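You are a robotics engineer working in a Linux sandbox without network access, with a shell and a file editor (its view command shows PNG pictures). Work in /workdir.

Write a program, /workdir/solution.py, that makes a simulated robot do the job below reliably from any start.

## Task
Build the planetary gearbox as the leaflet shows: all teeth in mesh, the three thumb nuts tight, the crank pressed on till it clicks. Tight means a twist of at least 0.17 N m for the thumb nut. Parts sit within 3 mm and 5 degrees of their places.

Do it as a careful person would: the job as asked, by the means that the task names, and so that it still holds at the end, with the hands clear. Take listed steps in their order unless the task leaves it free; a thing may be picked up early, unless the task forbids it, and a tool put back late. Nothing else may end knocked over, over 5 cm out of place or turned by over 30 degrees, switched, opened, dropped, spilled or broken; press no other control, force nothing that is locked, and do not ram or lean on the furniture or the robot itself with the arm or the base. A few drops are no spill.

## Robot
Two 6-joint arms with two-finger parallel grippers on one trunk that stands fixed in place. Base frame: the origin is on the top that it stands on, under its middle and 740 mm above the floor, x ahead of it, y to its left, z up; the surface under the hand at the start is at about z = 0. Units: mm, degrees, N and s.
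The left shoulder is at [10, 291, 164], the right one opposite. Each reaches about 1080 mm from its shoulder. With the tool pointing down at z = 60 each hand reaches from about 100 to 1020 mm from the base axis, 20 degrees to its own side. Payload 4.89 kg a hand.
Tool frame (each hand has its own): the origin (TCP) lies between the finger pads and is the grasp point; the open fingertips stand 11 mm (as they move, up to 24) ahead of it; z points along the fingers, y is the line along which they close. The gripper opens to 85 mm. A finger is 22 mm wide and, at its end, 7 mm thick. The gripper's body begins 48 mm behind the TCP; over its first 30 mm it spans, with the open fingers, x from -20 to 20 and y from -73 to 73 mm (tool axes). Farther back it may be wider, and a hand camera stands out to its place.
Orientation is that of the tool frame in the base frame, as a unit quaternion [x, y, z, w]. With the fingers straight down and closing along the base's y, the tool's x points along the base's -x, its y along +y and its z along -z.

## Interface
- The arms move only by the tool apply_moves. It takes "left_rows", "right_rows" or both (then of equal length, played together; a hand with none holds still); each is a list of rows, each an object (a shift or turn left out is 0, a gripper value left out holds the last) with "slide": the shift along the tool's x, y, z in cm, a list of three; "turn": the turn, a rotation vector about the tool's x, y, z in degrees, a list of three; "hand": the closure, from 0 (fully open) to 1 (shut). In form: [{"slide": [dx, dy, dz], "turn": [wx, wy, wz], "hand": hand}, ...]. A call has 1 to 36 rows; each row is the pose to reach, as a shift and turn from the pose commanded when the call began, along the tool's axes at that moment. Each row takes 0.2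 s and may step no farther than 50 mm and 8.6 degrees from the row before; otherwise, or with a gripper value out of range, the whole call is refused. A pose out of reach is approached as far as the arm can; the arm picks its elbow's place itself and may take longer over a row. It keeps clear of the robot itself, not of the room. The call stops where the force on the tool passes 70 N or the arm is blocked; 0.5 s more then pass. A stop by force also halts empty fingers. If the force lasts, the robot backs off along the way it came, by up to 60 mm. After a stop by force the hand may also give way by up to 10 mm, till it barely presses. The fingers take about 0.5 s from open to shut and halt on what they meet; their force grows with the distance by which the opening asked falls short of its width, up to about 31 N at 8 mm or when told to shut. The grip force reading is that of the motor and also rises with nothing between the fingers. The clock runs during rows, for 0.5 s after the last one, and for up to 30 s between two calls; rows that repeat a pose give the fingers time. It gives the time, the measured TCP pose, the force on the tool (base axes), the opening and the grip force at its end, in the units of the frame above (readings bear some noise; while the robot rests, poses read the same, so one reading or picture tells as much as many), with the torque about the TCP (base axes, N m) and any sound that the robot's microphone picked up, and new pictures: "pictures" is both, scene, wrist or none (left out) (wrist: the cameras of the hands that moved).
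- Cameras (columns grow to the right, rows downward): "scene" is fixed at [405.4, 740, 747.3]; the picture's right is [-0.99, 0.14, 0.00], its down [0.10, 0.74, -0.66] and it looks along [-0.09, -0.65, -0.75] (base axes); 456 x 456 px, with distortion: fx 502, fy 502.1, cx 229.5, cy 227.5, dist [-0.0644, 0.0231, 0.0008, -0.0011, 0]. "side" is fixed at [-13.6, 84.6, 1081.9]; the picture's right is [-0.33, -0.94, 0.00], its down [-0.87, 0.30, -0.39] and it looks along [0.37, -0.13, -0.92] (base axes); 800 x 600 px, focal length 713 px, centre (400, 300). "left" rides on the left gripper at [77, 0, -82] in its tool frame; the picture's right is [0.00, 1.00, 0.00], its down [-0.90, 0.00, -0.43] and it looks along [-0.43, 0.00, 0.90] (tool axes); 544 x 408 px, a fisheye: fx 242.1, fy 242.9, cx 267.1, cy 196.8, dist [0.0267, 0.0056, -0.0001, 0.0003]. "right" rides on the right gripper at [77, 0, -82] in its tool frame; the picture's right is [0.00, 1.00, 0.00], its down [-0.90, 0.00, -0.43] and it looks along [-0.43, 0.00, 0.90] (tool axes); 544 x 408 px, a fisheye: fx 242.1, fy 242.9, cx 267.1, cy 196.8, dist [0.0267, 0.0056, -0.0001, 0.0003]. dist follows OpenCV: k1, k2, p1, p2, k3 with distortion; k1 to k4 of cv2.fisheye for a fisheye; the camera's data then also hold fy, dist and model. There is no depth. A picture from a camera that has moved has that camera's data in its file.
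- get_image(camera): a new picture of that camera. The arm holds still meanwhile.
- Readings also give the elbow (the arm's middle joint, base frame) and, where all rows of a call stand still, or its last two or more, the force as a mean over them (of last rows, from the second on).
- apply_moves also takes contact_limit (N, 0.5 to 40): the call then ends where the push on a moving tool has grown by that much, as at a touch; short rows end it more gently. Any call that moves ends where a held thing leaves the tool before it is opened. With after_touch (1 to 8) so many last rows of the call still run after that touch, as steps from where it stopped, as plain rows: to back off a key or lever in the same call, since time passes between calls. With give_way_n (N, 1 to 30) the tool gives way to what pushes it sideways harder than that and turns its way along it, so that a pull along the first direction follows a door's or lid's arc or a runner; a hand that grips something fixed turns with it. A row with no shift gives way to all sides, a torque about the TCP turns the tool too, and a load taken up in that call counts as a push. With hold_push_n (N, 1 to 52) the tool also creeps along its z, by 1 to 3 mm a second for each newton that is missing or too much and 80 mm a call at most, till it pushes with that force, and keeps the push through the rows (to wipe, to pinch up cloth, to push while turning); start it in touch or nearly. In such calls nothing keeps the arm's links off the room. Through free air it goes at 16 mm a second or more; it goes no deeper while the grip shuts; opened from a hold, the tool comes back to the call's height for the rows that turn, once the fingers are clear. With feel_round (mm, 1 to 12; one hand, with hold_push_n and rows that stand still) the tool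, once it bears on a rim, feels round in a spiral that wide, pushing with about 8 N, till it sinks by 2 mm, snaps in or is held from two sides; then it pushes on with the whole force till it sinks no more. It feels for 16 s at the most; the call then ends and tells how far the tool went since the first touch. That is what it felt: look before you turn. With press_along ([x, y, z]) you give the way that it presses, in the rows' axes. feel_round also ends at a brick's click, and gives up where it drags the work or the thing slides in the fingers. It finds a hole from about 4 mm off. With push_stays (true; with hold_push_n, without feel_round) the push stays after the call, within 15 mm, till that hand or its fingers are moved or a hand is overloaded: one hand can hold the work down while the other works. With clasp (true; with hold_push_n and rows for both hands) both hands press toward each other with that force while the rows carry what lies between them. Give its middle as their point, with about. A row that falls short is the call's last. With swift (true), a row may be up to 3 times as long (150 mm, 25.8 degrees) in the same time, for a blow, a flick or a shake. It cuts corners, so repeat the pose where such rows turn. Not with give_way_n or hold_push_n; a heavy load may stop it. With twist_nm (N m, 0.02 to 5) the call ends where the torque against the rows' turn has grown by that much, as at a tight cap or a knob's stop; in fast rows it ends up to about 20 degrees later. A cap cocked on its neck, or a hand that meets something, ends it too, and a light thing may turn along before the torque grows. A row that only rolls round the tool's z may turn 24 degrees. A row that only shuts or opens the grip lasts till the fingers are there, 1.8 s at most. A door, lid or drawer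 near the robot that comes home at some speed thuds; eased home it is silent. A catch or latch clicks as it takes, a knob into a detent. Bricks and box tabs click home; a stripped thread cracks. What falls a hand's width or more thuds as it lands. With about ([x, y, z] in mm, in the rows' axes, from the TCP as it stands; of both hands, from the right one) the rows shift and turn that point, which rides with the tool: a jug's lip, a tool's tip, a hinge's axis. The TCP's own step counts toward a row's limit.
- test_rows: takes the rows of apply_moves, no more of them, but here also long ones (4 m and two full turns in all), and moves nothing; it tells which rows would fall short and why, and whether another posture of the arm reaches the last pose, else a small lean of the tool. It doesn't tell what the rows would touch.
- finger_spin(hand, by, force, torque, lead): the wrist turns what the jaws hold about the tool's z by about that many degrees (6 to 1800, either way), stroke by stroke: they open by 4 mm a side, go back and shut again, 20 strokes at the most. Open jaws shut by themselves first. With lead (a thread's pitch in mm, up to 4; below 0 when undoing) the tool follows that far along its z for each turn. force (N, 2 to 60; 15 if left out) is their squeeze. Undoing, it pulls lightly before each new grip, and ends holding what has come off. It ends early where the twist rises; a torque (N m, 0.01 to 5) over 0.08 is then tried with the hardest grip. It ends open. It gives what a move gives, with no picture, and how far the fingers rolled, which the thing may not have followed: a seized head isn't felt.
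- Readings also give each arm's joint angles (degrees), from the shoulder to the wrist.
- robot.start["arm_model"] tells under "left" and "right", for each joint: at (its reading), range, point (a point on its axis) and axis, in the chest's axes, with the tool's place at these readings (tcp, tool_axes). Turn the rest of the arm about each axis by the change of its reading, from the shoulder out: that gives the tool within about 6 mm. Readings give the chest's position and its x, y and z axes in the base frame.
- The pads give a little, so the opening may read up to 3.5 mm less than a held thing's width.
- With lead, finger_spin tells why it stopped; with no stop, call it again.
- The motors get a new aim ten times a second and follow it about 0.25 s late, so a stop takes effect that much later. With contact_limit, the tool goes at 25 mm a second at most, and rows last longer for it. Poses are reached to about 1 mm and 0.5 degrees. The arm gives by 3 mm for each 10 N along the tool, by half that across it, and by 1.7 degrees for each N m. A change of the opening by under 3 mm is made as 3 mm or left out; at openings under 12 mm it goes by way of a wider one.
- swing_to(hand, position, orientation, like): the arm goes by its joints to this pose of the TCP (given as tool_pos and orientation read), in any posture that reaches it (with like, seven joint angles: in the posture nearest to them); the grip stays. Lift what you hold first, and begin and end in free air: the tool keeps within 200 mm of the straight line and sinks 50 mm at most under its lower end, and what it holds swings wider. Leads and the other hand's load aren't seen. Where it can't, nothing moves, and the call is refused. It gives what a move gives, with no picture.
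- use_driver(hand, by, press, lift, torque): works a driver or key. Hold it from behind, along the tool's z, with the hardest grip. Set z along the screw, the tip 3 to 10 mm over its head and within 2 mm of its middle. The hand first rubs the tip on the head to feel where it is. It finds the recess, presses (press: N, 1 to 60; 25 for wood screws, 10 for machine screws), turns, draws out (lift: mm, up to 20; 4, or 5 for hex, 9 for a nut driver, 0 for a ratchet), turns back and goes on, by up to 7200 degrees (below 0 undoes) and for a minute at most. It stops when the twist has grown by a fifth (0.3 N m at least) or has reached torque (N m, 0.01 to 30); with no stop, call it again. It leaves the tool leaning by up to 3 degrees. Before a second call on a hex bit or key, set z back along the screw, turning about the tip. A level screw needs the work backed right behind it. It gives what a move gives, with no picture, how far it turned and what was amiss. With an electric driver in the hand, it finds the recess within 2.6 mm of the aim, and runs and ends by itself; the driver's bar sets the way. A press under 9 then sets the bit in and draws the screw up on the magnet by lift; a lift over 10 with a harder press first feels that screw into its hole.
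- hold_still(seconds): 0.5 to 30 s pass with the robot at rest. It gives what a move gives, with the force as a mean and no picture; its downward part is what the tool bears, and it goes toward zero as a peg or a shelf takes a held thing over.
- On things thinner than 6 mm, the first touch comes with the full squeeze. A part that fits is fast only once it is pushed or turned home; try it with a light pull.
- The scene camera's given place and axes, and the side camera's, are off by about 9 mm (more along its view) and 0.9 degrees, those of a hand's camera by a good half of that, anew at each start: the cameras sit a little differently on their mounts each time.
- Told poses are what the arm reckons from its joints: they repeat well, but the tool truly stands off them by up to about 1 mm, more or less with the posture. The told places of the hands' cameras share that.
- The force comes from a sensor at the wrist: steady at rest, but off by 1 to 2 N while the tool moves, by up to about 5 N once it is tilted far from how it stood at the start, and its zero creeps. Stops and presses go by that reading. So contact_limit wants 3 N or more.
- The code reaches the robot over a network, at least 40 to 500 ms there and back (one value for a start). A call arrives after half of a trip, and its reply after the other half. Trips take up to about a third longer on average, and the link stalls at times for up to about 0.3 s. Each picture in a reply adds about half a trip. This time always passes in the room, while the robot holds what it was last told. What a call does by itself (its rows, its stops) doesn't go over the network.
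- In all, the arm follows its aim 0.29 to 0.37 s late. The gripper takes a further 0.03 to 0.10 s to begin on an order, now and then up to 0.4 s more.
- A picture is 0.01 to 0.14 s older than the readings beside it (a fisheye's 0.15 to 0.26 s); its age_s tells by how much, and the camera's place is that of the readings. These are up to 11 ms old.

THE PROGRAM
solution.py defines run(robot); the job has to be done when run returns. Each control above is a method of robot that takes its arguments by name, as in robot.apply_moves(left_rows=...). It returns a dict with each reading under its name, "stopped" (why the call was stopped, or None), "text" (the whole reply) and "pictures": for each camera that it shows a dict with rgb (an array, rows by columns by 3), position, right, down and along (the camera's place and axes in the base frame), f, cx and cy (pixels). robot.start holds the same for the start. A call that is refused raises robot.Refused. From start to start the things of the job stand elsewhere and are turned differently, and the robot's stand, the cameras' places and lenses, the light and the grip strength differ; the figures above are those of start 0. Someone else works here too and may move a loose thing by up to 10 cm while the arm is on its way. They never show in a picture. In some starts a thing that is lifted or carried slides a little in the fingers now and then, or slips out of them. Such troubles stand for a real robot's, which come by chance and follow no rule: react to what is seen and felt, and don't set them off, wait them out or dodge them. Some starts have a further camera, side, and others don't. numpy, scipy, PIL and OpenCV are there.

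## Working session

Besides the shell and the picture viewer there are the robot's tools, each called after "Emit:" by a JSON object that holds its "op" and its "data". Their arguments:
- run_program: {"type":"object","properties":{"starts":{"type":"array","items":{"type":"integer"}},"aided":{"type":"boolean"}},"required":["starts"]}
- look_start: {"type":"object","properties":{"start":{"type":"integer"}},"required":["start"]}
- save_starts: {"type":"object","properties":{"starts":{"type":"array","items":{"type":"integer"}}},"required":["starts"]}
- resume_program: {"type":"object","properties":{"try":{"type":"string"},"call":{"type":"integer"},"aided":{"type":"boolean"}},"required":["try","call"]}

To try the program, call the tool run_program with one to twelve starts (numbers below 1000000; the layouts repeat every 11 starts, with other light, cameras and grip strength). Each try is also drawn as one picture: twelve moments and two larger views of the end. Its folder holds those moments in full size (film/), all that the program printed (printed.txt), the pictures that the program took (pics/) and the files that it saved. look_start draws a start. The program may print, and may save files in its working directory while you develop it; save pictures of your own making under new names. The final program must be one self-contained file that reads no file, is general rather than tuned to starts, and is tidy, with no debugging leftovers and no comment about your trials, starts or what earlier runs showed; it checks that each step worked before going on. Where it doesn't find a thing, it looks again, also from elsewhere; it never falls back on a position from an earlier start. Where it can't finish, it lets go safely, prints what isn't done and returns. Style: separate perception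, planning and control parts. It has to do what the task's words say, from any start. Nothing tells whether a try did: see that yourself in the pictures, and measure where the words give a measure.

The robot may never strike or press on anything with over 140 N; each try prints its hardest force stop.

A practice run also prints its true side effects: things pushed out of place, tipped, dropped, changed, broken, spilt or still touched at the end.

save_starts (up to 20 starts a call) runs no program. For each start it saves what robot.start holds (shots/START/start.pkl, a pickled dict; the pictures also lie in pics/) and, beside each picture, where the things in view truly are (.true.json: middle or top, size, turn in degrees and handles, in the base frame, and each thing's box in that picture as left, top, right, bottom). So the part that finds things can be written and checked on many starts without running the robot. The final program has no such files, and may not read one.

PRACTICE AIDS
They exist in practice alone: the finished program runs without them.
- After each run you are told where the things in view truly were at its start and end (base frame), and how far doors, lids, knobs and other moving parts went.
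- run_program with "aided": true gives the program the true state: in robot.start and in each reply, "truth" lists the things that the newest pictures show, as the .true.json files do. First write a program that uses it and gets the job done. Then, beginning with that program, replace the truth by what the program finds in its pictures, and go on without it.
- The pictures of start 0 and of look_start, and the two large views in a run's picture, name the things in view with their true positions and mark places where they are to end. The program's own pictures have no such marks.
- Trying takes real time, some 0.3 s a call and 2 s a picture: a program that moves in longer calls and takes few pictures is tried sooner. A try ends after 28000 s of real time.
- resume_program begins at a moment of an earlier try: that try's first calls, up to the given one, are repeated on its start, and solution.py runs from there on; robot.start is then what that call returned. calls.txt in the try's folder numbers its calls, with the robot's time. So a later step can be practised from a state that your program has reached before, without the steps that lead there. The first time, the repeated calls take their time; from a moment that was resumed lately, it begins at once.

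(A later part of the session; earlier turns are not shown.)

```bash
cd /workdir && cat dev/src/a_geometry.py dev/src/b_models.py
```

```text
"""Builds the planetary gearbox with two arms, using the hand cameras and the wrist force sensors.

Parts of this file, in order: geometry, part models, perception, planning, control, the job.
Units are mm, degrees and N. A pose is a 4 x 4 matrix in the robot's base frame unless stated otherwise.
"""
import copy
import itertools
from collections import Counter, defaultdict
from contextlib import suppress
from dataclasses import dataclass, field
from functools import cache, partial

import cv2
import numpy as np
from scipy import ndimage
from scipy.optimize import least_squares
from scipy.spatial import KDTree
from scipy.spatial.distance import cdist
from scipy.spatial.transform import Rotation

# ======================================================================================================
# Geometry
# ======================================================================================================

HANDS = ('left', 'right')
UP = np.array([0.0, 0.0, 1.0])


def pose(position=(0, 0, 0), turn=(0, 0, 0)):
    """Pose from a position and a rotation vector in degrees."""
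    result = np.eye(4)
    result[:3, :3] = Rotation.from_rotvec(np.array(turn, float), degrees=True).as_matrix()
    result[:3, 3] = position
    return result


def upright(x, y, z=0.0, yaw=0.0):
    return pose((x, y, z), (0, 0, yaw))


def tool_down(position, yaw=0.0, lean=0.0):
    """Tool pose with the fingers down. The camera looks toward `yaw`; `lean` tips the fingers that way."""
    return upright(*position, yaw) @ pose(turn=(0, 180 - lean, 0))


def inverse(frame):
    result = np.eye(4)
    result[:3, :3] = frame[:3, :3].T
    result[:3, 3] = -frame[:3, :3].T @ frame[:3, 3]
    return result


def transform(frame, points):
    return np.asarray(points, float) @ frame[:3, :3].T + frame[:3, 3]


def shifted(frame, shift):
    """The pose moved along the axes of the frame that it is given in."""
    result = frame.copy()
    result[:3, 3] += shift
    return result


def at_height(frame, z):
    return shifted(frame, (0, 0, z - frame[2, 3]))


def levelled(frame, z):
    """The upright pose at this height that has the place and the yaw of the given one."""
    return upright(*frame[:2, 3], z, yaw_of(frame))


def turned_about(frame, point, turn):
    """The pose turned by a rotation vector about a fixed point."""
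    return pose(point, turn) @ pose(-np.asarray(point, float)) @ frame


def turn_of(frame):
    return Rotation.from_matrix(frame[:3, :3]).as_rotvec(degrees=True)


def continued(turn, before):
    """The same turn as a rotation vector that follows on from the one before, also past half a turn."""
    return min(turn, turn - 360.0 * unit(turn), key=lambda option: np.linalg.norm(option - before))


def bearing(vector):
    return float(np.degrees(np.arctan2(vector[1], vector[0])))


def heading(angle):
    angle = np.radians(angle)
    return np.stack([np.cos(angle), np.sin(angle), np.zeros_like(angle)], -1)


def yaw_of(frame):
    return bearing(frame[:3, 0])


def tool_yaw(tool):
    return bearing(tool[:3, 1]) - 90.0


def tilt_of(frame):
    return float(np.degrees(np.arccos(np.clip(frame[2, 2], -1, 1))))


def wrap(angle, period=360.0):
    return (angle + period / 2) % period - period / 2


def flat_distance(a, b):
    return float(np.hypot(a[0] - b[0], a[1] - b[1]))


def unit(vectors):
    return vectors / np.maximum(np.linalg.norm(vectors, axis=-1, keepdims=True), 1e-9)


def ramp(values, low, high):
    return np.clip((values - low) / (high - low), 0.0, 1.0)


def box_crossing(origin, directions, low, high):
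    """Distances at which rays enter and leave a box; a ray misses where it leaves before it enters."""
    safe = np.where(np.abs(directions) < 1e-9, 1e-9, directions)
    a, b = (low - origin) / safe, (high - origin) / safe
    return np.maximum(np.minimum(a, b).max(-1), 0.0), np.maximum(a, b).min(-1)


def balls_at(points, radius):
    """Balls as rows of x, y, z and radius."""
    points = np.reshape(points, (-1, 3))
    return np.c_[points, np.full(len(points), float(radius))]


def beads(frame, start, end, radius):
    """Balls along a line given in a frame."""
    count = int(np.linalg.norm(np.subtract(end, start)) / (0.7 * radius)) + 2
    return balls_at(transform(frame, np.linspace(start, end, count)), radius)


# ======================================================================================================
# Part models
# ======================================================================================================

def circle(radius, centre=(0, 0), count=48):
    return radius * heading(np.arange(count) * 360.0 / count)[:, :2] + np.asarray(centre)[:2]


def bar(length, start_radius, end_radius, angle=0.0):
    """Outline of a round-ended arm that runs from the origin toward `angle`."""
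    taper = np.degrees(np.arcsin((start_radius - end_radius) / length))
    nose = end_radius * heading(np.linspace(taper - 90, 90 - taper, 24)) + (length, 0, 0)
    tail = start_radius * heading(np.linspace(90 - taper, 270 + taper, 24))
    return transform(upright(0, 0, 0, angle), np.vstack([nose, tail]))[:, :2]


def toothed(count, flank):
    """Outline with `count` teeth, one along x; `flank` lists (radius, half width) from root to tip."""
    radius, half_width = np.array(flank, float).T
    angle = np.degrees(np.arcsin(half_width / radius))
    angles = np.concatenate([-angle, angle[::-1]]) + 360.0 / count * np.arange(count)[:, None]
    return (np.concatenate([radius, radius[::-1]])[None, :, None] * heading(angles))[..., :2].reshape(-1, 2)


def square(half_side, angle=0.0):
    return half_side * np.sqrt(2) * heading(angle + 45.0 + 90.0 * np.arange(4))[:, :2]


class Solid:
    """Upright prisms (outline, bottom, top) less holes, kept as two height maps and as points on their edges."""
    CELL = 0.2

    def __init__(self, prisms, holes=(), spacing=1.0):
        edges = [self._edges(*prism, spacing) for prism in [*prisms, *holes]]
        self.points, self.along, self.corners, self.on_top = (np.concatenate(part) for part in zip(*edges))
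        self.low, self.high = self.points.min(0) - (1, 1, 0), self.points.max(0) + (1, 1, 0)
        self.tops = self._map([(outline, top) for outline, _, top in sorted(prisms, key=lambda prism: prism[2])]
                              + [(outline, -1) for outline, _, _ in holes])
        self.bottoms = self._map([(outline, bottom) for outline, bottom, _ in sorted(prisms, key=lambda prism: -prism[1])])
        self.skin = self._skin(spacing)
        self.sparse = self.skin[np.unique(self.skin // 2.5, axis=0, return_index=True)[1]]
        self.middle = self.skin.mean(0)
        self.radius = np.linalg.norm(self.sparse - self.middle, axis=1).max()
        rows, columns = np.nonzero(self.tops > 0)
        tops, bottoms = self.tops[rows, columns], self.bottoms[rows, columns]
        self.mass_centre = np.average(np.c_[self.low[:2] + np.c_[columns, rows] * self.CELL, (tops + bottoms) / 2],
                                      axis=0, weights=tops - bottoms)

    def mass_heights(self, ups):
        """Height of the centre of mass over the table, for each of the solid's directions that may point up."""
        return ups @ self.mass_centre - (ups @ self.points[::2].T).min(1)

    def _map(self, layers):
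        """A map with each layer (outline, height) painted over the ones before."""
        heights = np.full(np.ceil((self.high - self.low)[1::-1] / self.CELL).astype(int) + 1, -1, np.float32)
        for outline, height in layers:
            cells = np.round((outline - self.low[:2]) / self.CELL * 16).astype(np.int32)
            cv2.fillPoly(heights, [cells], float(height), shift=4)
        return heights

    @staticmethod
    def _edges(outline, bottom, top, spacing):
        """Points on both rims and on the upright lines, their directions, the sides that meet at each upright
        line, and which points lie on the top rim."""
        sides = np.roll(outline, -1, 0) - outline
        counts = np.maximum(np.round(np.linalg.norm(sides, axis=1) / spacing), 1).astype(int)
        index = np.repeat(np.arange(len(outline)), counts)
        share = np.concatenate([(np.arange(count) + 0.5) / count for count in counts])
        rim = outline[index] + share[:, None] * sides[index]
        levels = np.linspace(bottom, top, 2 * max(1, int((top - bottom) / spacing / 1.5)) + 1)[1::2]
        walls = np.c_[np.repeat(outline, len(levels), 0), np.tile(levels, len(outline))]
        points = np.vstack([np.c_[rim, np.full(len(rim), z)] for z in (top, bottom)] + [walls])
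        along = np.vstack([np.c_[unit(sides[index]), np.zeros(len(rim))]] * 2 + [np.tile(UP, (len(walls), 1))])
        corners = np.vstack([np.zeros((2 * len(rim), 4)),
                             np.repeat(np.c_[sides, np.roll(sides, 1, 0)], len(levels), 0)])
        return points, along, corners, np.arange(len(points)) < len(rim)

    def _skin(self, spacing):
        """Points all over the surface."""
        stride = round(spacing / self.CELL)
        levels = np.linspace(self.low[2] + 0.01, self.high[2] - 0.01, int((self.high - self.low)[2] / spacing) + 2)
        filled = (self.bottoms[::stride, ::stride, None] < levels) & (levels < self.tops[::stride, ::stride, None])
        row, column, level = np.nonzero(filled & ~ndimage.binary_erosion(filled))
        return np.c_[self.low[:2] + np.c_[column, row] * stride * self.CELL, levels[level]]

    def hit(self, origin, directions):
        """Distance along each ray to the solid, infinite where the ray misses it."""
        near, far = box_crossing(origin, directions, self.low, self.high)
        result = np.full(len(directions), np.inf)
        crossing = np.flatnonzero(near < far)
        if len(crossing):
            span = (far - near)[crossing, None]
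            steps = np.linspace(0.002, 0.998, int(np.clip(span.max() / 0.5, 8, 120)))
            depth = (near[crossing, None] + span * steps).astype(np.float32)
            x, y, z = (np.float32(origin[k]) + depth * directions[crossing, k, None].astype(np.float32)
                       for k in range(3))
            rows = np.clip(((y - self.low[1]) / self.CELL + 0.5).astype(int), 0, self.tops.shape[0] - 1)
            columns = np.clip(((x - self.low[0]) / self.CELL + 0.5).astype(int), 0, self.tops.shape[1] - 1)
            inside = (self.bottoms[rows, columns] < z) & (z < self.tops[rows, columns])
            found = inside.any(1)
            result[crossing[found]] = depth[found, inside[found].argmax(1)]
        return result


@dataclass(eq=False)
class Kind:
    """A sort of part. Its frame has the origin under its bore and z up, as it sits in the gearbox."""
    name: str
    count: int
    colour: object          # a hue in degrees, or 'dark', 'black', 'white' or 'steel'
    solid: Solid
    period: float           # turn about z after which it looks the same; 0 for a round part
    area: tuple             # least and greatest area that it covers in a picture, in square mm
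    creases: bool = False   # whether the rims of its top faces stand out against its own walls
    reversible: bool = False
    bore: float = 0.0       # radius of a bore that is too narrow for light to get in


@dataclass(eq=False)
class Thing:
    kind: Kind
    pose: np.ndarray
    mounted: bool = False
    fast: bool = False      # whether a nut is tight or the crank has clicked
    doubtful: bool = False  # whether it may lie in another way than its pose says

    @property
    def centre(self):
        return transform(self.pose, self.kind.solid.middle)

    @property
    def points(self):
        return transform(self.pose, self.kind.solid.sparse)

    @property
    def standing(self):
        """Whether it stands upright on the table."""
        return tilt_of(self.pose) < 1.0 and self.pose[2, 3] < 1.0


def on_table(kind, frame):
    """The pose raised or lowered till the part touches the table."""
    return shifted(frame, (0.3 - transform(frame, kind.solid.points)[:, 2].min()) * UP)


@cache
def fallen_poses(kind):
    """The ways other than upright in which a part can lie on the table: its centre of mass is lowest in them."""
    spins, tips = np.meshgrid(np.arange(0.0, max(kind.period, 1), 3.0), np.arange(45.0, 180.1, 3.0), indexing='ij')
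    turns = Rotation.from_euler('zx', np.c_[spins.ravel(), tips.ravel()], degrees=True)
    ups = turns.inv().apply(UP)
    heights = kind.solid.mass_heights(ups).reshape(spins.shape)
    stable = (heights <= ndimage.minimum_filter(heights, 7, mode=('wrap', 'nearest'))) & (heights < 32.0) & (tips > 45.0)
    stable[:, -1] = np.all(heights[:, -1] < heights[:, -2])
    ways = []
    for index in sorted(np.flatnonzero(stable), key=lambda index: heights.flat[index]):
        if all(ups[index] @ way[2, :3] < 0.97 for way in ways) and not (kind.reversible and ups[index, 2] < -0.9):
            ways.append(on_table(kind, pose(turn=turns[index].as_rotvec(degrees=True))))
    return ways


def equivalents(kind, frame):
    """The poses in which a part looks the same as in this one."""
    return [frame @ upright(0, 0, 0, turn) for turn in np.arange(0.0, 360.0, kind.period or 15.0)]


STUD_CIRCLE = 69.5
STUD_ANGLES = (90.0, 210.0, 330.0)
PIN_CIRCLE = 36.0
PIN_ANGLES = (30.0, 150.0, 270.0)
STUD_PLACES = STUD_CIRCLE * heading(np.array(STUD_ANGLES))
PIN_PLACES = PIN_CIRCLE * heading(np.array(PIN_ANGLES))
TOOTH_PITCH, RING_PITCH = 30.0, 10.0      # the turn from tooth to tooth, of the small gears and of the ring
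CRANK_HUB = 11.4            # height of the crank's hub
SQUARE_FOOT = 40.5          # height at which the sun's shaft becomes square
SQUARE_HALF_SIDE = 5.0
GEAR_OUTLINE = toothed(12, [(14.8, 2.25), (17.0, 2.25), (19.0, 1.6), (20.4, 0.7)])

BASE = Kind('base', 1, 'dark', Solid([(circle(81.8, count=120), 4.0, 8.8)], spacing=2.0), 0, (14000, 30000))
STUDS = Kind('studs', 1, 'steel', Solid([(circle(3.0, place, 24), 34.0, 57.5) for place in STUD_PLACES]), 120, (0, 0))
RING = Kind('ring gear', 1, 180.0, Solid(
    [(circle(63.1, count=120), 0.3, 19.8)] + [(bar(STUD_CIRCLE, 8.7, 8.7, angle), 0.3, 19.8) for angle in STUD_ANGLES],
    [(toothed(36, [(52.4, 3.5), (54.9, 2.35), (57.4, 1.0)]), 0.3, 19.8)]
    + [(circle(3.6, place, 20), 0.3, 19.8) for place in STUD_PLACES]), 120, (2200, 11000), creases=True, reversible=True)
CARRIER = Kind('planet carrier', 1, 265.0, Solid(
    [(circle(17.2), 0.3, 7.8)] + [(bar(PIN_CIRCLE, 9.9, 9.9, angle), 0.3, 7.8) for angle in PIN_ANGLES]
    + [(circle(4.85, place, 24), 7.8, 27.0) for place in PIN_PLACES]), 120, (1200, 4500))
PLANET = Kind('planet gear', 3, 20.0, Solid([(GEAR_OUTLINE, 0.4, 11.5), (circle(9.95), 11.5, 23.5)]), 30, (500, 1900))
SUN = Kind('sun gear', 1, 51.0, Solid(
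    [(GEAR_OUTLINE, 0.4, 11.4), (circle(8.9), 11.4, SQUARE_FOOT),
     (square(SQUARE_HALF_SIDE, 45.0), SQUARE_FOOT, 50.7)]), 90, (650, 2400))
SPACER = Kind('spacer', 3, 'black', Solid([(circle(7.4), 0.4, 14.4)], spacing=0.8), 0, (90, 400), reversible=True)
BRIDGE = Kind('bearing bridge', 1, 'white', Solid(
    [(circle(19.0), 0.3, 4.8), (circle(15.5), 4.8, 13.7)]
    + [(bar(STUD_CIRCLE, 8.7, 8.7, angle), 0.3, 4.8) for angle in STUD_ANGLES],
    [(circle(9.4), 0.3, 13.7)] + [(circle(3.6, place, 20), 0.3, 4.8) for place in STUD_PLACES]),
    120, (2000, 6000), creases=True)
NUT = Kind('thumb nut', 3, 42.0, Solid([(circle(7.0), 0.2, 3.1), (circle(11.65), 3.1, 12.8)], spacing=0.8),
           0, (220, 700), bore=3.0)
CRANK = Kind('crank', 1, 0.0, Solid(
    [(bar(37.8, 11.8, 7.85), 0.5, 11.4), (circle(6.85, (37.8, 0), 24), 11.4, 35.2)],
    [(square(5.55, 45.0), 0.5, 11.4)]), 360, (500, 1900))
LOOSE_KINDS = (RING, BRIDGE, CARRIER, SUN, PLANET, CRANK, NUT, SPACER)

# The leaflet leans back from its lower edge. Its frame: origin in the middle of that edge, x toward its back.
LEAFLET_WIDTH, LEAFLET_DEPTH, LEAFLET_HEIGHT, LEAFLET_FOOT = 420.0, 134.0, 265.0, 193.0


def fingertip_reach(opening):
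    """How far the fingertips stand ahead of the TCP; the fingers swing forward as they close."""
    return 11.0 + np.sqrt(57.15 ** 2 - (opening / 2 - 4.9) ** 2) - 43.0 - (85.0 - opening) / 85.0 * 0.9


def gripper_boxes(opening):
    """The fingertips, the finger links and the body as boxes (low corner, high corner) in the tool frame."""
    half, tip = opening / 2, fingertip_reach(opening)
    finger = [((-11.0, half, tip - 38.0), (11.0, half + 7.5, tip)),
              ((-14.0, half, tip - 56.0), (14.0, half + 21.0, tip - 36.0)),
              ((-20.0, half / 2, -78.0), (20.0, max(half + 31.0, 62.0), tip - 52.0))]
    mirrored = [((low[0], -high[1], low[2]), (high[0], -low[1], high[2])) for low, high in finger]
    body = [((-20.0, -44.0, -78.0), (20.0, 44.0, -48.0)), ((-38.0, -62.0, -140.0), (38.0, 62.0, -72.0))]
    return np.array(finger + mirrored + body)
```

```bash
cd /workdir && sed -n 1,420p dev/src/c_perception.py
```

```text
# ======================================================================================================
# Perception
# ======================================================================================================

@dataclass
class Mount:
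    """How a hand camera sits on its tool."""
    told: np.ndarray                                                    # in the tool's frame, as the robot tells it
    offset: np.ndarray = field(default_factory=lambda: np.zeros(3))     # of told camera places from told tool places
    correction: np.ndarray = field(default_factory=lambda: np.eye(4))   # from the told camera to the true one


def camera_pose(picture):
    result = pose(picture['position'])
    axes = np.stack([picture['right'], picture['down'], picture['along']], 1)
    result[:3, :3] = Rotation.from_matrix(axes).as_matrix()
    return result


def pixel_grid(low, high, step=1):
    return np.stack(np.meshgrid(np.arange(low[0], high[0], step), np.arange(low[1], high[1], step)), -1)


def sample(image, pixels):
    """Interpolated values of an image at pixels of any shape (..., 2)."""
    flat = np.asarray(pixels, np.float32).reshape(-1, 2)
    padded = np.resize(flat, (len(flat) // 256 + 1, 256, 2))
    values = cv2.remap(image, padded, None, cv2.INTER_LINEAR, borderMode=cv2.BORDER_CONSTANT)
    return values.reshape(-1, *image.shape[2:])[:len(flat)].reshape(*pixels.shape[:-1], *image.shape[2:])


class View:
    """One picture of a hand's fisheye camera, scaled so that the bare table is white with a brightness of 1."""

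    def __init__(self, picture, mount, reading, opening, screens):
        self.mount, self.opening = mount, opening
        self.reading = reading      # the tool pose last read
        self.screens = screens      # balls that stand for the robot's links
        self.stated = camera_pose(picture)
        self.focal = np.array([picture['f'], picture.get('fy', picture['f'])])
        self.middle = np.array([picture['cx'], picture['cy']])
        self.distortion = np.array(picture['dist'], float)[:4]
        rgb = np.asarray(picture['rgb'], np.float32)
        self.free = self._free_pixels(rgb)
        self.image = rgb / self._table_colour(rgb[self.free > 0][::7])
        self.hue, self.saturation, self.value = cv2.split(
            cv2.cvtColor(cv2.GaussianBlur(self.image, (0, 0), 0.7), cv2.COLOR_RGB2HSV))
        self.depth = np.full_like(self.free, np.inf)        # distance to the known things that the picture shows
        self.explained = np.zeros_like(self.free)           # how much each pixel looks like such a thing
        self._likeness, self._evidence = {}, {}

    @property
    def told(self):
        return shifted(self.stated, -self.mount.offset)

    @property
    def tool(self):
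        return self.told @ inverse(self.mount.told)

    @property
    def camera(self):
        return self.told @ self.mount.correction

    @property
    def eye(self):
        return self.camera[:3, 3]

    def from_tool(self):
        """The same picture with the tool's frame in place of the base frame."""
        view = copy.copy(self)
        view.stated = shifted(self.mount.told, self.mount.offset)
        return view

    def knowing(self, things, balls):
        """The same picture, told which things are in it and which balls are in the way."""
        view = copy.copy(self)
        view.free, view._evidence = self.free.copy(), {}
        layers = [self.rendered(thing) for thing in things]
        view.depth = np.min(layers, 0)
        for thing, layer in zip(things, layers):
            shown = cv2.dilate((np.isfinite(layer) & (layer == view.depth)).astype(np.float32), np.ones((5, 5)))
            view.explained = np.maximum(view.explained, shown * self.likeness(thing.kind.colour))
        for ball in np.vstack([balls, self.screens]):
            centre = np.round(self.project(ball[:3])).astype(int).tolist()
            cv2.circle(view.free, centre, int(ball[3] * self.pixels_per_mm(ball[:3])), 0.0, -1)
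        return view

    def rendered(self, thing):
        """Map of the distance to the thing, infinite beside it."""
        result = np.full_like(self.free, np.inf)
        outline = self.project(thing.points)
        low, high = (np.clip(corner, 0, result.shape[::-1]).astype(int) for corner in (outline.min(0) - 5, outline.max(0) + 6))
        pixels = pixel_grid(low, high).reshape(-1, 2)
        result[pixels[:, 1], pixels[:, 0]] = depths(thing, self, pixels)
        return result

    def _free_pixels(self, rgb):
        """Mask of the pixels that lie inside the lens's circle and do not show the gripper."""
        height, width = rgb.shape[:2]
        pixels = pixel_grid((0, 0), (width, height), 2) + 0.5
        to_tool = inverse(self.tool)
        rays = (self.rays(pixels) @ to_tool[:3, :3].T).reshape(-1, 3).astype(np.float32)
        free = np.linalg.norm((pixels - self.middle) / self.focal, axis=-1).ravel() < 1.1
        for low, high in gripper_boxes(self.opening):
            near, far = box_crossing(transform(to_tool, self.eye).astype(np.float32), rays, low - 0.7, high + 0.7)
            free &= near >= far
        mask = cv2.resize(free.reshape(pixels.shape[:2]).astype(np.float32), (width, height),
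                          interpolation=cv2.INTER_NEAREST)
        return cv2.erode(mask, np.ones((3, 3)), borderValue=0)

    @staticmethod
    def _table_colour(colours):
        value = colours.max(1)
        grey = (value - colours.min(1) < 0.27 * value) & (value > 0.6 * np.percentile(value, 85))
        return np.median(colours[grey] if grey.sum() > 50 else colours, 0) + 1.0

    def _bend(self, angle):
        return 1.0 + np.polyval([*self.distortion[::-1], 0.0], angle * angle)

    def lens(self, points):
        """Pixels of points given in the camera's frame."""
        off_axis = np.hypot(points[..., 0], points[..., 1]) + 1e-9
        angle = np.arctan2(off_axis, points[..., 2])
        return self.middle + self.focal * points[..., :2] * (angle * self._bend(angle) / off_axis)[..., None]

    def project(self, points):
        return self.lens(transform(inverse(self.camera), points))

    def rays(self, pixels):
        bent = (pixels - self.middle) / self.focal
        size = np.linalg.norm(bent, axis=-1) + 1e-9
        angle = size
        for _ in range(4):
            angle = size / self._bend(angle)
        local = np.concatenate([bent * (np.sin(angle) / size)[..., None], np.cos(angle)[..., None]], -1)
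        return local @ self.camera[:3, :3].T

    def on_level(self, pixels, z):
        """Where the rays through these pixels meet a level plane."""
        rays = self.rays(np.asarray(pixels, float))
        return self.eye + rays * ((z - self.eye[2]) / np.minimum(rays[..., 2], -1e-3))[..., None]

    def sees(self, points):
        return sample(self.free, self.project(points)) > 0.99

    def pixels_per_mm(self, point):
        return self.focal[0] / np.linalg.norm(point - self.eye)

    def likeness(self, colour):
        """Map of how much each pixel looks like a part of this colour, from 0 to 1."""
        if colour not in self._likeness:
            self._likeness[colour] = self._compute_likeness(colour).astype(np.float32)
        return self._likeness[colour]

    def evidence(self, colour):
        """Map of how much each pixel speaks for (up to 1) or against (down to -1) an unknown part of this colour."""
        if colour not in self._evidence:
            likeness, other = self.likeness(colour), np.maximum(self.likeness('table'), self.explained)
            self._evidence[colour] = (likeness * (1.0 - self.explained) - (1.0 - likeness) * np.maximum(other, 0.3)) * self.free
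        return self._evidence[colour]

    def _compute_likeness(self, colour):
        vivid = ramp(self.saturation, 0.2, 0.42) * ramp(self.saturation * self.value, 0.04, 0.1)
        if colour == 'table':
            return ramp(self.saturation, 0.3, 0.2) * ramp(self.value, 0.4, 0.55)
        if colour == 'paper':
            return ramp(self.saturation, 0.3, 0.2) * ramp(self.value, 0.9, 1.4)
        if colour == 'dark':
            return ramp(self.value, 0.62, 0.4) * (1 - ramp(self.saturation * self.value, 0.14, 0.24))
        if colour == 'black':
            return ramp(self.value / self._background(), 0.75, 0.5) * (1 - ramp(self.saturation * self.value, 0.1, 0.18))
        if colour == 'white':
            return ramp(self.value / self._background(), 1.06, 1.18) * (1 - vivid)
        if colour == 'steel':
            smooth = cv2.medianBlur(np.clip(self.image * 140, 0, 255).astype(np.uint8), 35) / 140.0
            return ramp(np.linalg.norm(self.image - smooth, axis=2), 0.05, 0.25)
        return vivid * ramp(np.abs(wrap(self.hue - colour)), 17.0, 9.0)

    def _background(self):
        """Brightness of the table round each pixel."""
        table_like = (self.free > 0) & (self.saturation < 0.2) & (self.value > 0.5)
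        small = (np.where(table_like, np.minimum(self.value, 1.8), 1.0)[::4, ::4] * 140).astype(np.uint8)
        return cv2.resize(cv2.medianBlur(small, 27), self.value.shape[::-1]).astype(np.float32) / 140.0

    def edge_feature(self, colour, crease):
        """Map that is higher on the inner side of a part's edge than on the outer side."""
        if colour in ('dark', 'black'):
            return 1.0 / (self.value + 0.1)
        if colour == 'white':
            return (self.value * (1.0 - self.saturation) + 0.05) ** 2
        return (self.likeness(colour) * self.value if crease else self.likeness(colour)) + 0.2


# ---- Fitting a model's edges to pictures -------------------------------------------------------------

@dataclass
class Edges:
    """Points on a model (in its frame) with the pixels where the picture shows them."""
    view: View
    points: np.ndarray
    pixels: np.ndarray
    normals: np.ndarray
    sought: int

    def misfit(self, model_to_camera):
        return ((self.view.lens(transform(model_to_camera, self.points)) - self.pixels) * self.normals).sum(1)


@dataclass
class Fit:
    pose: np.ndarray
    support: float      # share of the model's visible edge points that lie on an edge of the picture
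    count: int          # number of those points


def depths(thing, view, pixels):
    to_thing = inverse(thing.pose)
    return thing.kind.solid.hit(transform(to_thing, view.eye), view.rays(pixels) @ to_thing[:3, :3].T)


def visible_edges(thing, view, others, with_creases):
    """The model's edge points that the view should show: points, pixels, outward normals, crease or outline."""
    solid = thing.kind.solid
    eye = transform(inverse(thing.pose), view.eye)
    to_eye, sides = eye[:2] - solid.points[:, :2], solid.corners
    facing = [sides[:, k] * to_eye[:, 1] - sides[:, k + 1] * to_eye[:, 0] for k in (0, 2)]
    index = np.flatnonzero(facing[0] * facing[1] <= 0)
    pixels = view.project(transform(thing.pose, solid.points[index]))
    tangents = view.project(transform(thing.pose, solid.points[index] + 0.2 * solid.along[index])) - pixels
    distance = np.linalg.norm(solid.points[index] - eye, axis=1)
    normals = unit(tangents)[:, ::-1] * (1, -1)
    keep = np.linalg.norm(tangents, axis=1) > 0.06 * view.focal[0] / distance
    keep &= np.minimum(sample(view.free, pixels + 2 * normals), sample(view.free, pixels - 2 * normals)) > 0.99
    index, pixels, normals, distance = index[keep], pixels[keep], normals[keep], distance[keep]

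    ahead, behind = (depths(thing, view, pixels + side * normals) for side in (0.7, -0.7))
    outline = np.isfinite(ahead) != np.isfinite(behind)
    outward = np.where(np.isfinite(ahead), -1.0, 1.0)
    crease = np.zeros(len(index), bool)
    if with_creases:
        to_local = thing.pose[:3, :3]
        sunk = [solid.points[index, 2] - eye[2] - np.minimum(depths(thing, view, pixels + side * normals), 1e4)
                * (view.rays(pixels + side * normals) @ to_local)[:, 2] for side in (2.0, -2.0)]
        level = [np.abs(drop) < 0.55 for drop in sunk]
        crease = solid.on_top[index] & ~outline & ((level[0] & (sunk[1] > 0.7)) | (level[1] & (sunk[0] > 0.7)))
        outward = np.where(crease, np.where(level[0], -1.0, 1.0), outward)
    keep = outline | crease
    index, pixels, distance, crease = index[keep], pixels[keep], distance[keep], crease[keep]
    normals = (normals * outward[:, None])[keep]

    keep = np.isfinite(depths(thing, view, pixels - 2.5 * normals))
    keep &= crease | np.isinf(depths(thing, view, pixels + 3.0 * normals))
    for other in others:
        for side in (-2.5, 2.5):
            depth = depths(other, view, pixels + side * normals)
            keep &= np.isinf(depth) if other.kind.colour == thing.kind.colour else depth > distance - 1.0
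    return solid.points[index[keep]], pixels[keep], normals[keep], crease[keep]


def find_edges(thing, view, reach, others=()):
    """Searches across each of the model's edges, `reach` pixels either way, for that edge in the picture."""
    points, pixels, normals, crease = visible_edges(thing, view, others, thing.kind.creases and reach <= 4)
    if not len(points):
        return Edges(view, points, pixels, normals, 0)
    offsets = np.arange(-reach - 2.5, reach + 2.51, 0.5)
    lines = pixels[:, None] + offsets[None, :, None] * normals[:, None]
    colours = sample(view.image, lines)
    slope = ndimage.gaussian_filter1d(np.linalg.norm(colours[:, 2:] - colours[:, :-2], axis=2), 1.0, axis=1)[:, 3:-3]
    feature = sample(view.edge_feature(thing.kind.colour, False), lines)
    if crease.any():
        feature[crease] = sample(view.edge_feature(thing.kind.colour, True), lines[crease])
    drop = (1.0 - feature[:, 8:] / np.maximum(feature[:, :-8], 1e-3))[:, 1:-1]
    free = sample(view.free, lines)
    offsets = offsets[5:-5]
    before, here, after = slope[:, :-2], slope[:, 1:-1], slope[:, 2:]
    usable = (here >= before) & (here > after) & (drop > 0.15) & (np.minimum(free[:, 9:-1], free[:, 1:-9]) > 0.5)
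    score = usable * drop * np.sqrt(here) * (1.0 - 0.3 * (offsets / reach) ** 2)
    best = np.arange(len(points)), score.argmax(1)
    peak = offsets[best[1]] + 0.25 * (before - after)[best] / np.minimum((before - 2 * here + after)[best], -1e-6)
    found = score[best] > 0
    return Edges(view, points[found], (pixels + peak[:, None] * normals)[found], normals[found], len(points))


def nudged(frame, change, pivot):
    """The pose shifted by change[:3] and turned by change[3:6] about the point `pivot` of its own frame."""
    return shifted(turned_about(frame, transform(frame, pivot), change[3:6]), change[:3])


def refine(kinds, start, views, spread, others=(), reaches=(6, 3, 2, 2), expected=None):
    """Fits the pose shared by rigidly joined models. `spread` tells how far the three shifts and three turns may
    plausibly lie from the expected pose."""
    expected = start if expected is None else expected
    pivot = kinds[0].solid.middle * UP
    change = np.zeros(7)
    change[:3] = transform(start, pivot) - transform(expected, pivot)
    change[3:6] = turn_of(start @ inverse(expected))
    spread = np.array([*spread, 0.3])       # the last unknown is how far blur moves all edges outward
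    found = []

    def misfits(values):
        placed = nudged(expected, values, pivot)
        return [edges.misfit(to_camera @ placed) + values[6] for edges, to_camera in found]

    def residuals(values, softness):
        weighted = [np.sign(misfit) * np.sqrt(np.log1p((misfit / softness) ** 2)) * softness
                    / (0.8 * np.sqrt(max(len(misfit), 150) / 150)) for misfit in misfits(values)]
        return np.concatenate(weighted + [values / spread])

    for reach in reaches:
        placed = nudged(expected, change, pivot)
        found = [(find_edges(Thing(kind, placed), view, reach, others), inverse(view.camera))
                 for view in views for kind in kinds]
        change = change + least_squares(lambda step: residuals(change + step, 0.3 * reach), np.zeros(7),
                                        x_scale=np.minimum(spread, 1), max_nfev=10).x
    count = sum(int((np.abs(misfit) < 1.0).sum()) for misfit in misfits(change))
    return Fit(nudged(expected, change, pivot), count / max(1, sum(edges.sought for edges, _ in found)), count)


def align(mount, views):
    """Splits the step from the tool's told place to the camera's into a part that turns with the tool and one that
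    does not; the views have to be turned in different ways."""
    turns = np.vstack([np.c_[view.reading[:3, :3], np.eye(3)] for view in views] + [0.2 * np.eye(6)[3:]])
    steps = np.concatenate([(view.stated - view.reading)[:3, 3] for view in views] + [np.zeros(3)])
    mount.told[:3, 3], mount.offset = np.linalg.lstsq(turns, steps, rcond=None)[0].reshape(2, 3)


def calibrate(mount, views, plate):
    """Finds the mount's correction from views of the base plate. Returns the plate's fit."""
    values = np.zeros(8)
    spread = np.array([8.0, 8.0, 15.0, 1.0, 1.0, 1.0, 50.0, 50.0])
    found = []

    def misfits(trial):
        correction, placed = pose(trial[:3], trial[3:6]), shifted(plate, (*trial[6:], 0))
        return np.concatenate([edges.misfit(inverse(edges.view.told @ correction) @ placed) for edges in found])

    for reach in (36, 18, 8, 4, 2, 2):
        found = [find_edges(Thing(BASE, shifted(plate, (*values[6:], 0))), view, reach) for view in views]
        values = values + least_squares(lambda step: np.r_[misfits(values + step), (values + step) / spread],
                                        np.zeros(8), loss='soft_l1', f_scale=0.1 * reach, max_nfev=20).x
        mount.correction = pose(values[:3], values[3:6])
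    count = int((np.abs(misfits(values)) < 1.0).sum())
    return Fit(shifted(plate, (*values[6:], 0)), count / max(1, sum(edges.sought for edges in found)), count)


# ---- Finding a part's pose without a close guess ----------------------------------------------------

def match_silhouette(kind, guess, view, radius):
    """Slides the model's silhouette up to `radius` mm over the part's colour. Returns the score and the pose."""
    points, centre = transform(guess, kind.solid.skin), Thing(kind, guess).centre
    scale = view.pixels_per_mm(centre)
    pixels = np.round(view.project(points)).astype(int)
    margin = int(radius * scale) + 2
    low, high = pixels.min(0) - 3, pixels.max(0) + 4
    if (high - low).max() > 900 or not view.sees(points[::20]).any():
        return 0.0, guess
    columns, rows = np.clip(pixels, 0, np.subtract(view.depth.shape[::-1], 1)).T
    pixels = pixels[np.linalg.norm(points - view.eye, axis=1) < view.depth[rows, columns] + 3.0] - low
    shape = np.zeros((high - low)[::-1], np.float32)
    shape[pixels[:, 1], pixels[:, 0]] = 1.0
    shape = cv2.morphologyEx(shape, cv2.MORPH_CLOSE, np.ones((int(1.5 * scale) + 2,) * 2), borderValue=0)
    window = cv2.warpAffine(view.evidence(kind.colour), np.c_[np.eye(2), margin - low], (high - low + 2 * margin).tolist())
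    _, score, _, corner = cv2.minMaxLoc(cv2.matchTemplate(window, shape, cv2.TM_CCORR))
    moved = view.on_level(view.project(centre) + np.array(corner) - margin, centre[2])
    return score / scale ** 2, shifted(guess, moved - centre)


def match_views(kind, guess, views, radius):
    """Matches the silhouette in each view. Returns the score and the pose where the lines of sight meet."""
    centre, total = Thing(kind, guess).centre, 0.0
    stiffness, pull = np.eye(3), np.zeros(3)
    for view in views:
        score, placed = match_silhouette(kind, guess, view, radius)
        shift = (placed - guess)[:3, 3]
        ray = unit(centre + shift - view.eye)
        across = max(score, 0.0) * (np.eye(3) - np.outer(ray, ray))
        stiffness, pull, total = stiffness + across, pull + across @ shift, total + score
    return total, shifted(guess, np.linalg.solve(stiffness, pull))


def agreement(thing, views):
    """How much the pixels that would show the thing speak for it."""
    total = 0.0
    for view in views:
        depth = view.rendered(thing)
        rows, columns = np.nonzero(depth < view.depth + 3.0)
        hits = transform(inverse(thing.pose), view.eye + view.rays(np.c_[columns, rows]) * depth[rows, columns, None])
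        weights = np.where(np.hypot(hits[:, 0], hits[:, 1]) < thing.kind.bore, -3.0, 1.0)
        total += weights @ view.evidence(thing.kind.colour)[rows, columns] / view.pixels_per_mm(thing.centre) ** 2
    return total


def fit_lying(kind, guess, views, shift, turn, others):
    """Fit of a part that keeps its height and tilt. The pictures may disagree a little about the height."""
    fit = refine([kind], guess, views, (shift, shift, 0.8, 0.01, 0.01, turn), others)
    doubt = 0.03 * max(0.0, (fit.pose[2, 3] - guess[2, 3]) ** 2 - 1.0)
    return Fit(at_height(fit.pose, guess[2, 3]), fit.support - doubt, fit.count)


def lying_fits(kind, way, near, views, radius, others):
    """Fits of a part that lies in a given way within `radius` of a point; the first view is the best."""
    period = kind.period if abs(way[2, 2]) > 0.99 else 360
    matches = []
    for yaw in np.arange(0, max(period, 1), 5.0 if period < 360 else 10.0):
        guess = upright(0, 0, 0, yaw) @ way
        guess = shifted(guess, (np.asarray(near) - Thing(kind, guess).centre) * (1, 1, 0))
        matches.append(match_silhouette(kind, guess, views[0], radius))
    matches.sort(key=lambda match: -match[0])
    return [Fit(matches[0][1], 0.0, 0)] + [
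        fit_lying(kind, match_silhouette(kind, guess, views[0], 4.0)[1], views, 20.0, 20.0, others)
        for score, guess in matches[:3] if score > max(0.3 * kind.area[0], 0.8 * matches[0][0])]


def locate(kind, near, views, radius=25.0, others=()):
    """Best fit of a part that lies on the table as such parts are laid out: upright, or the crank on its side."""
    ways = [np.eye(4)] + (fallen_poses(kind)[:2] if kind is CRANK else [])
    return max((fit for way in ways for fit in lying_fits(kind, way, near, views, radius, others)),
               key=lambda fit: fit.support)
```

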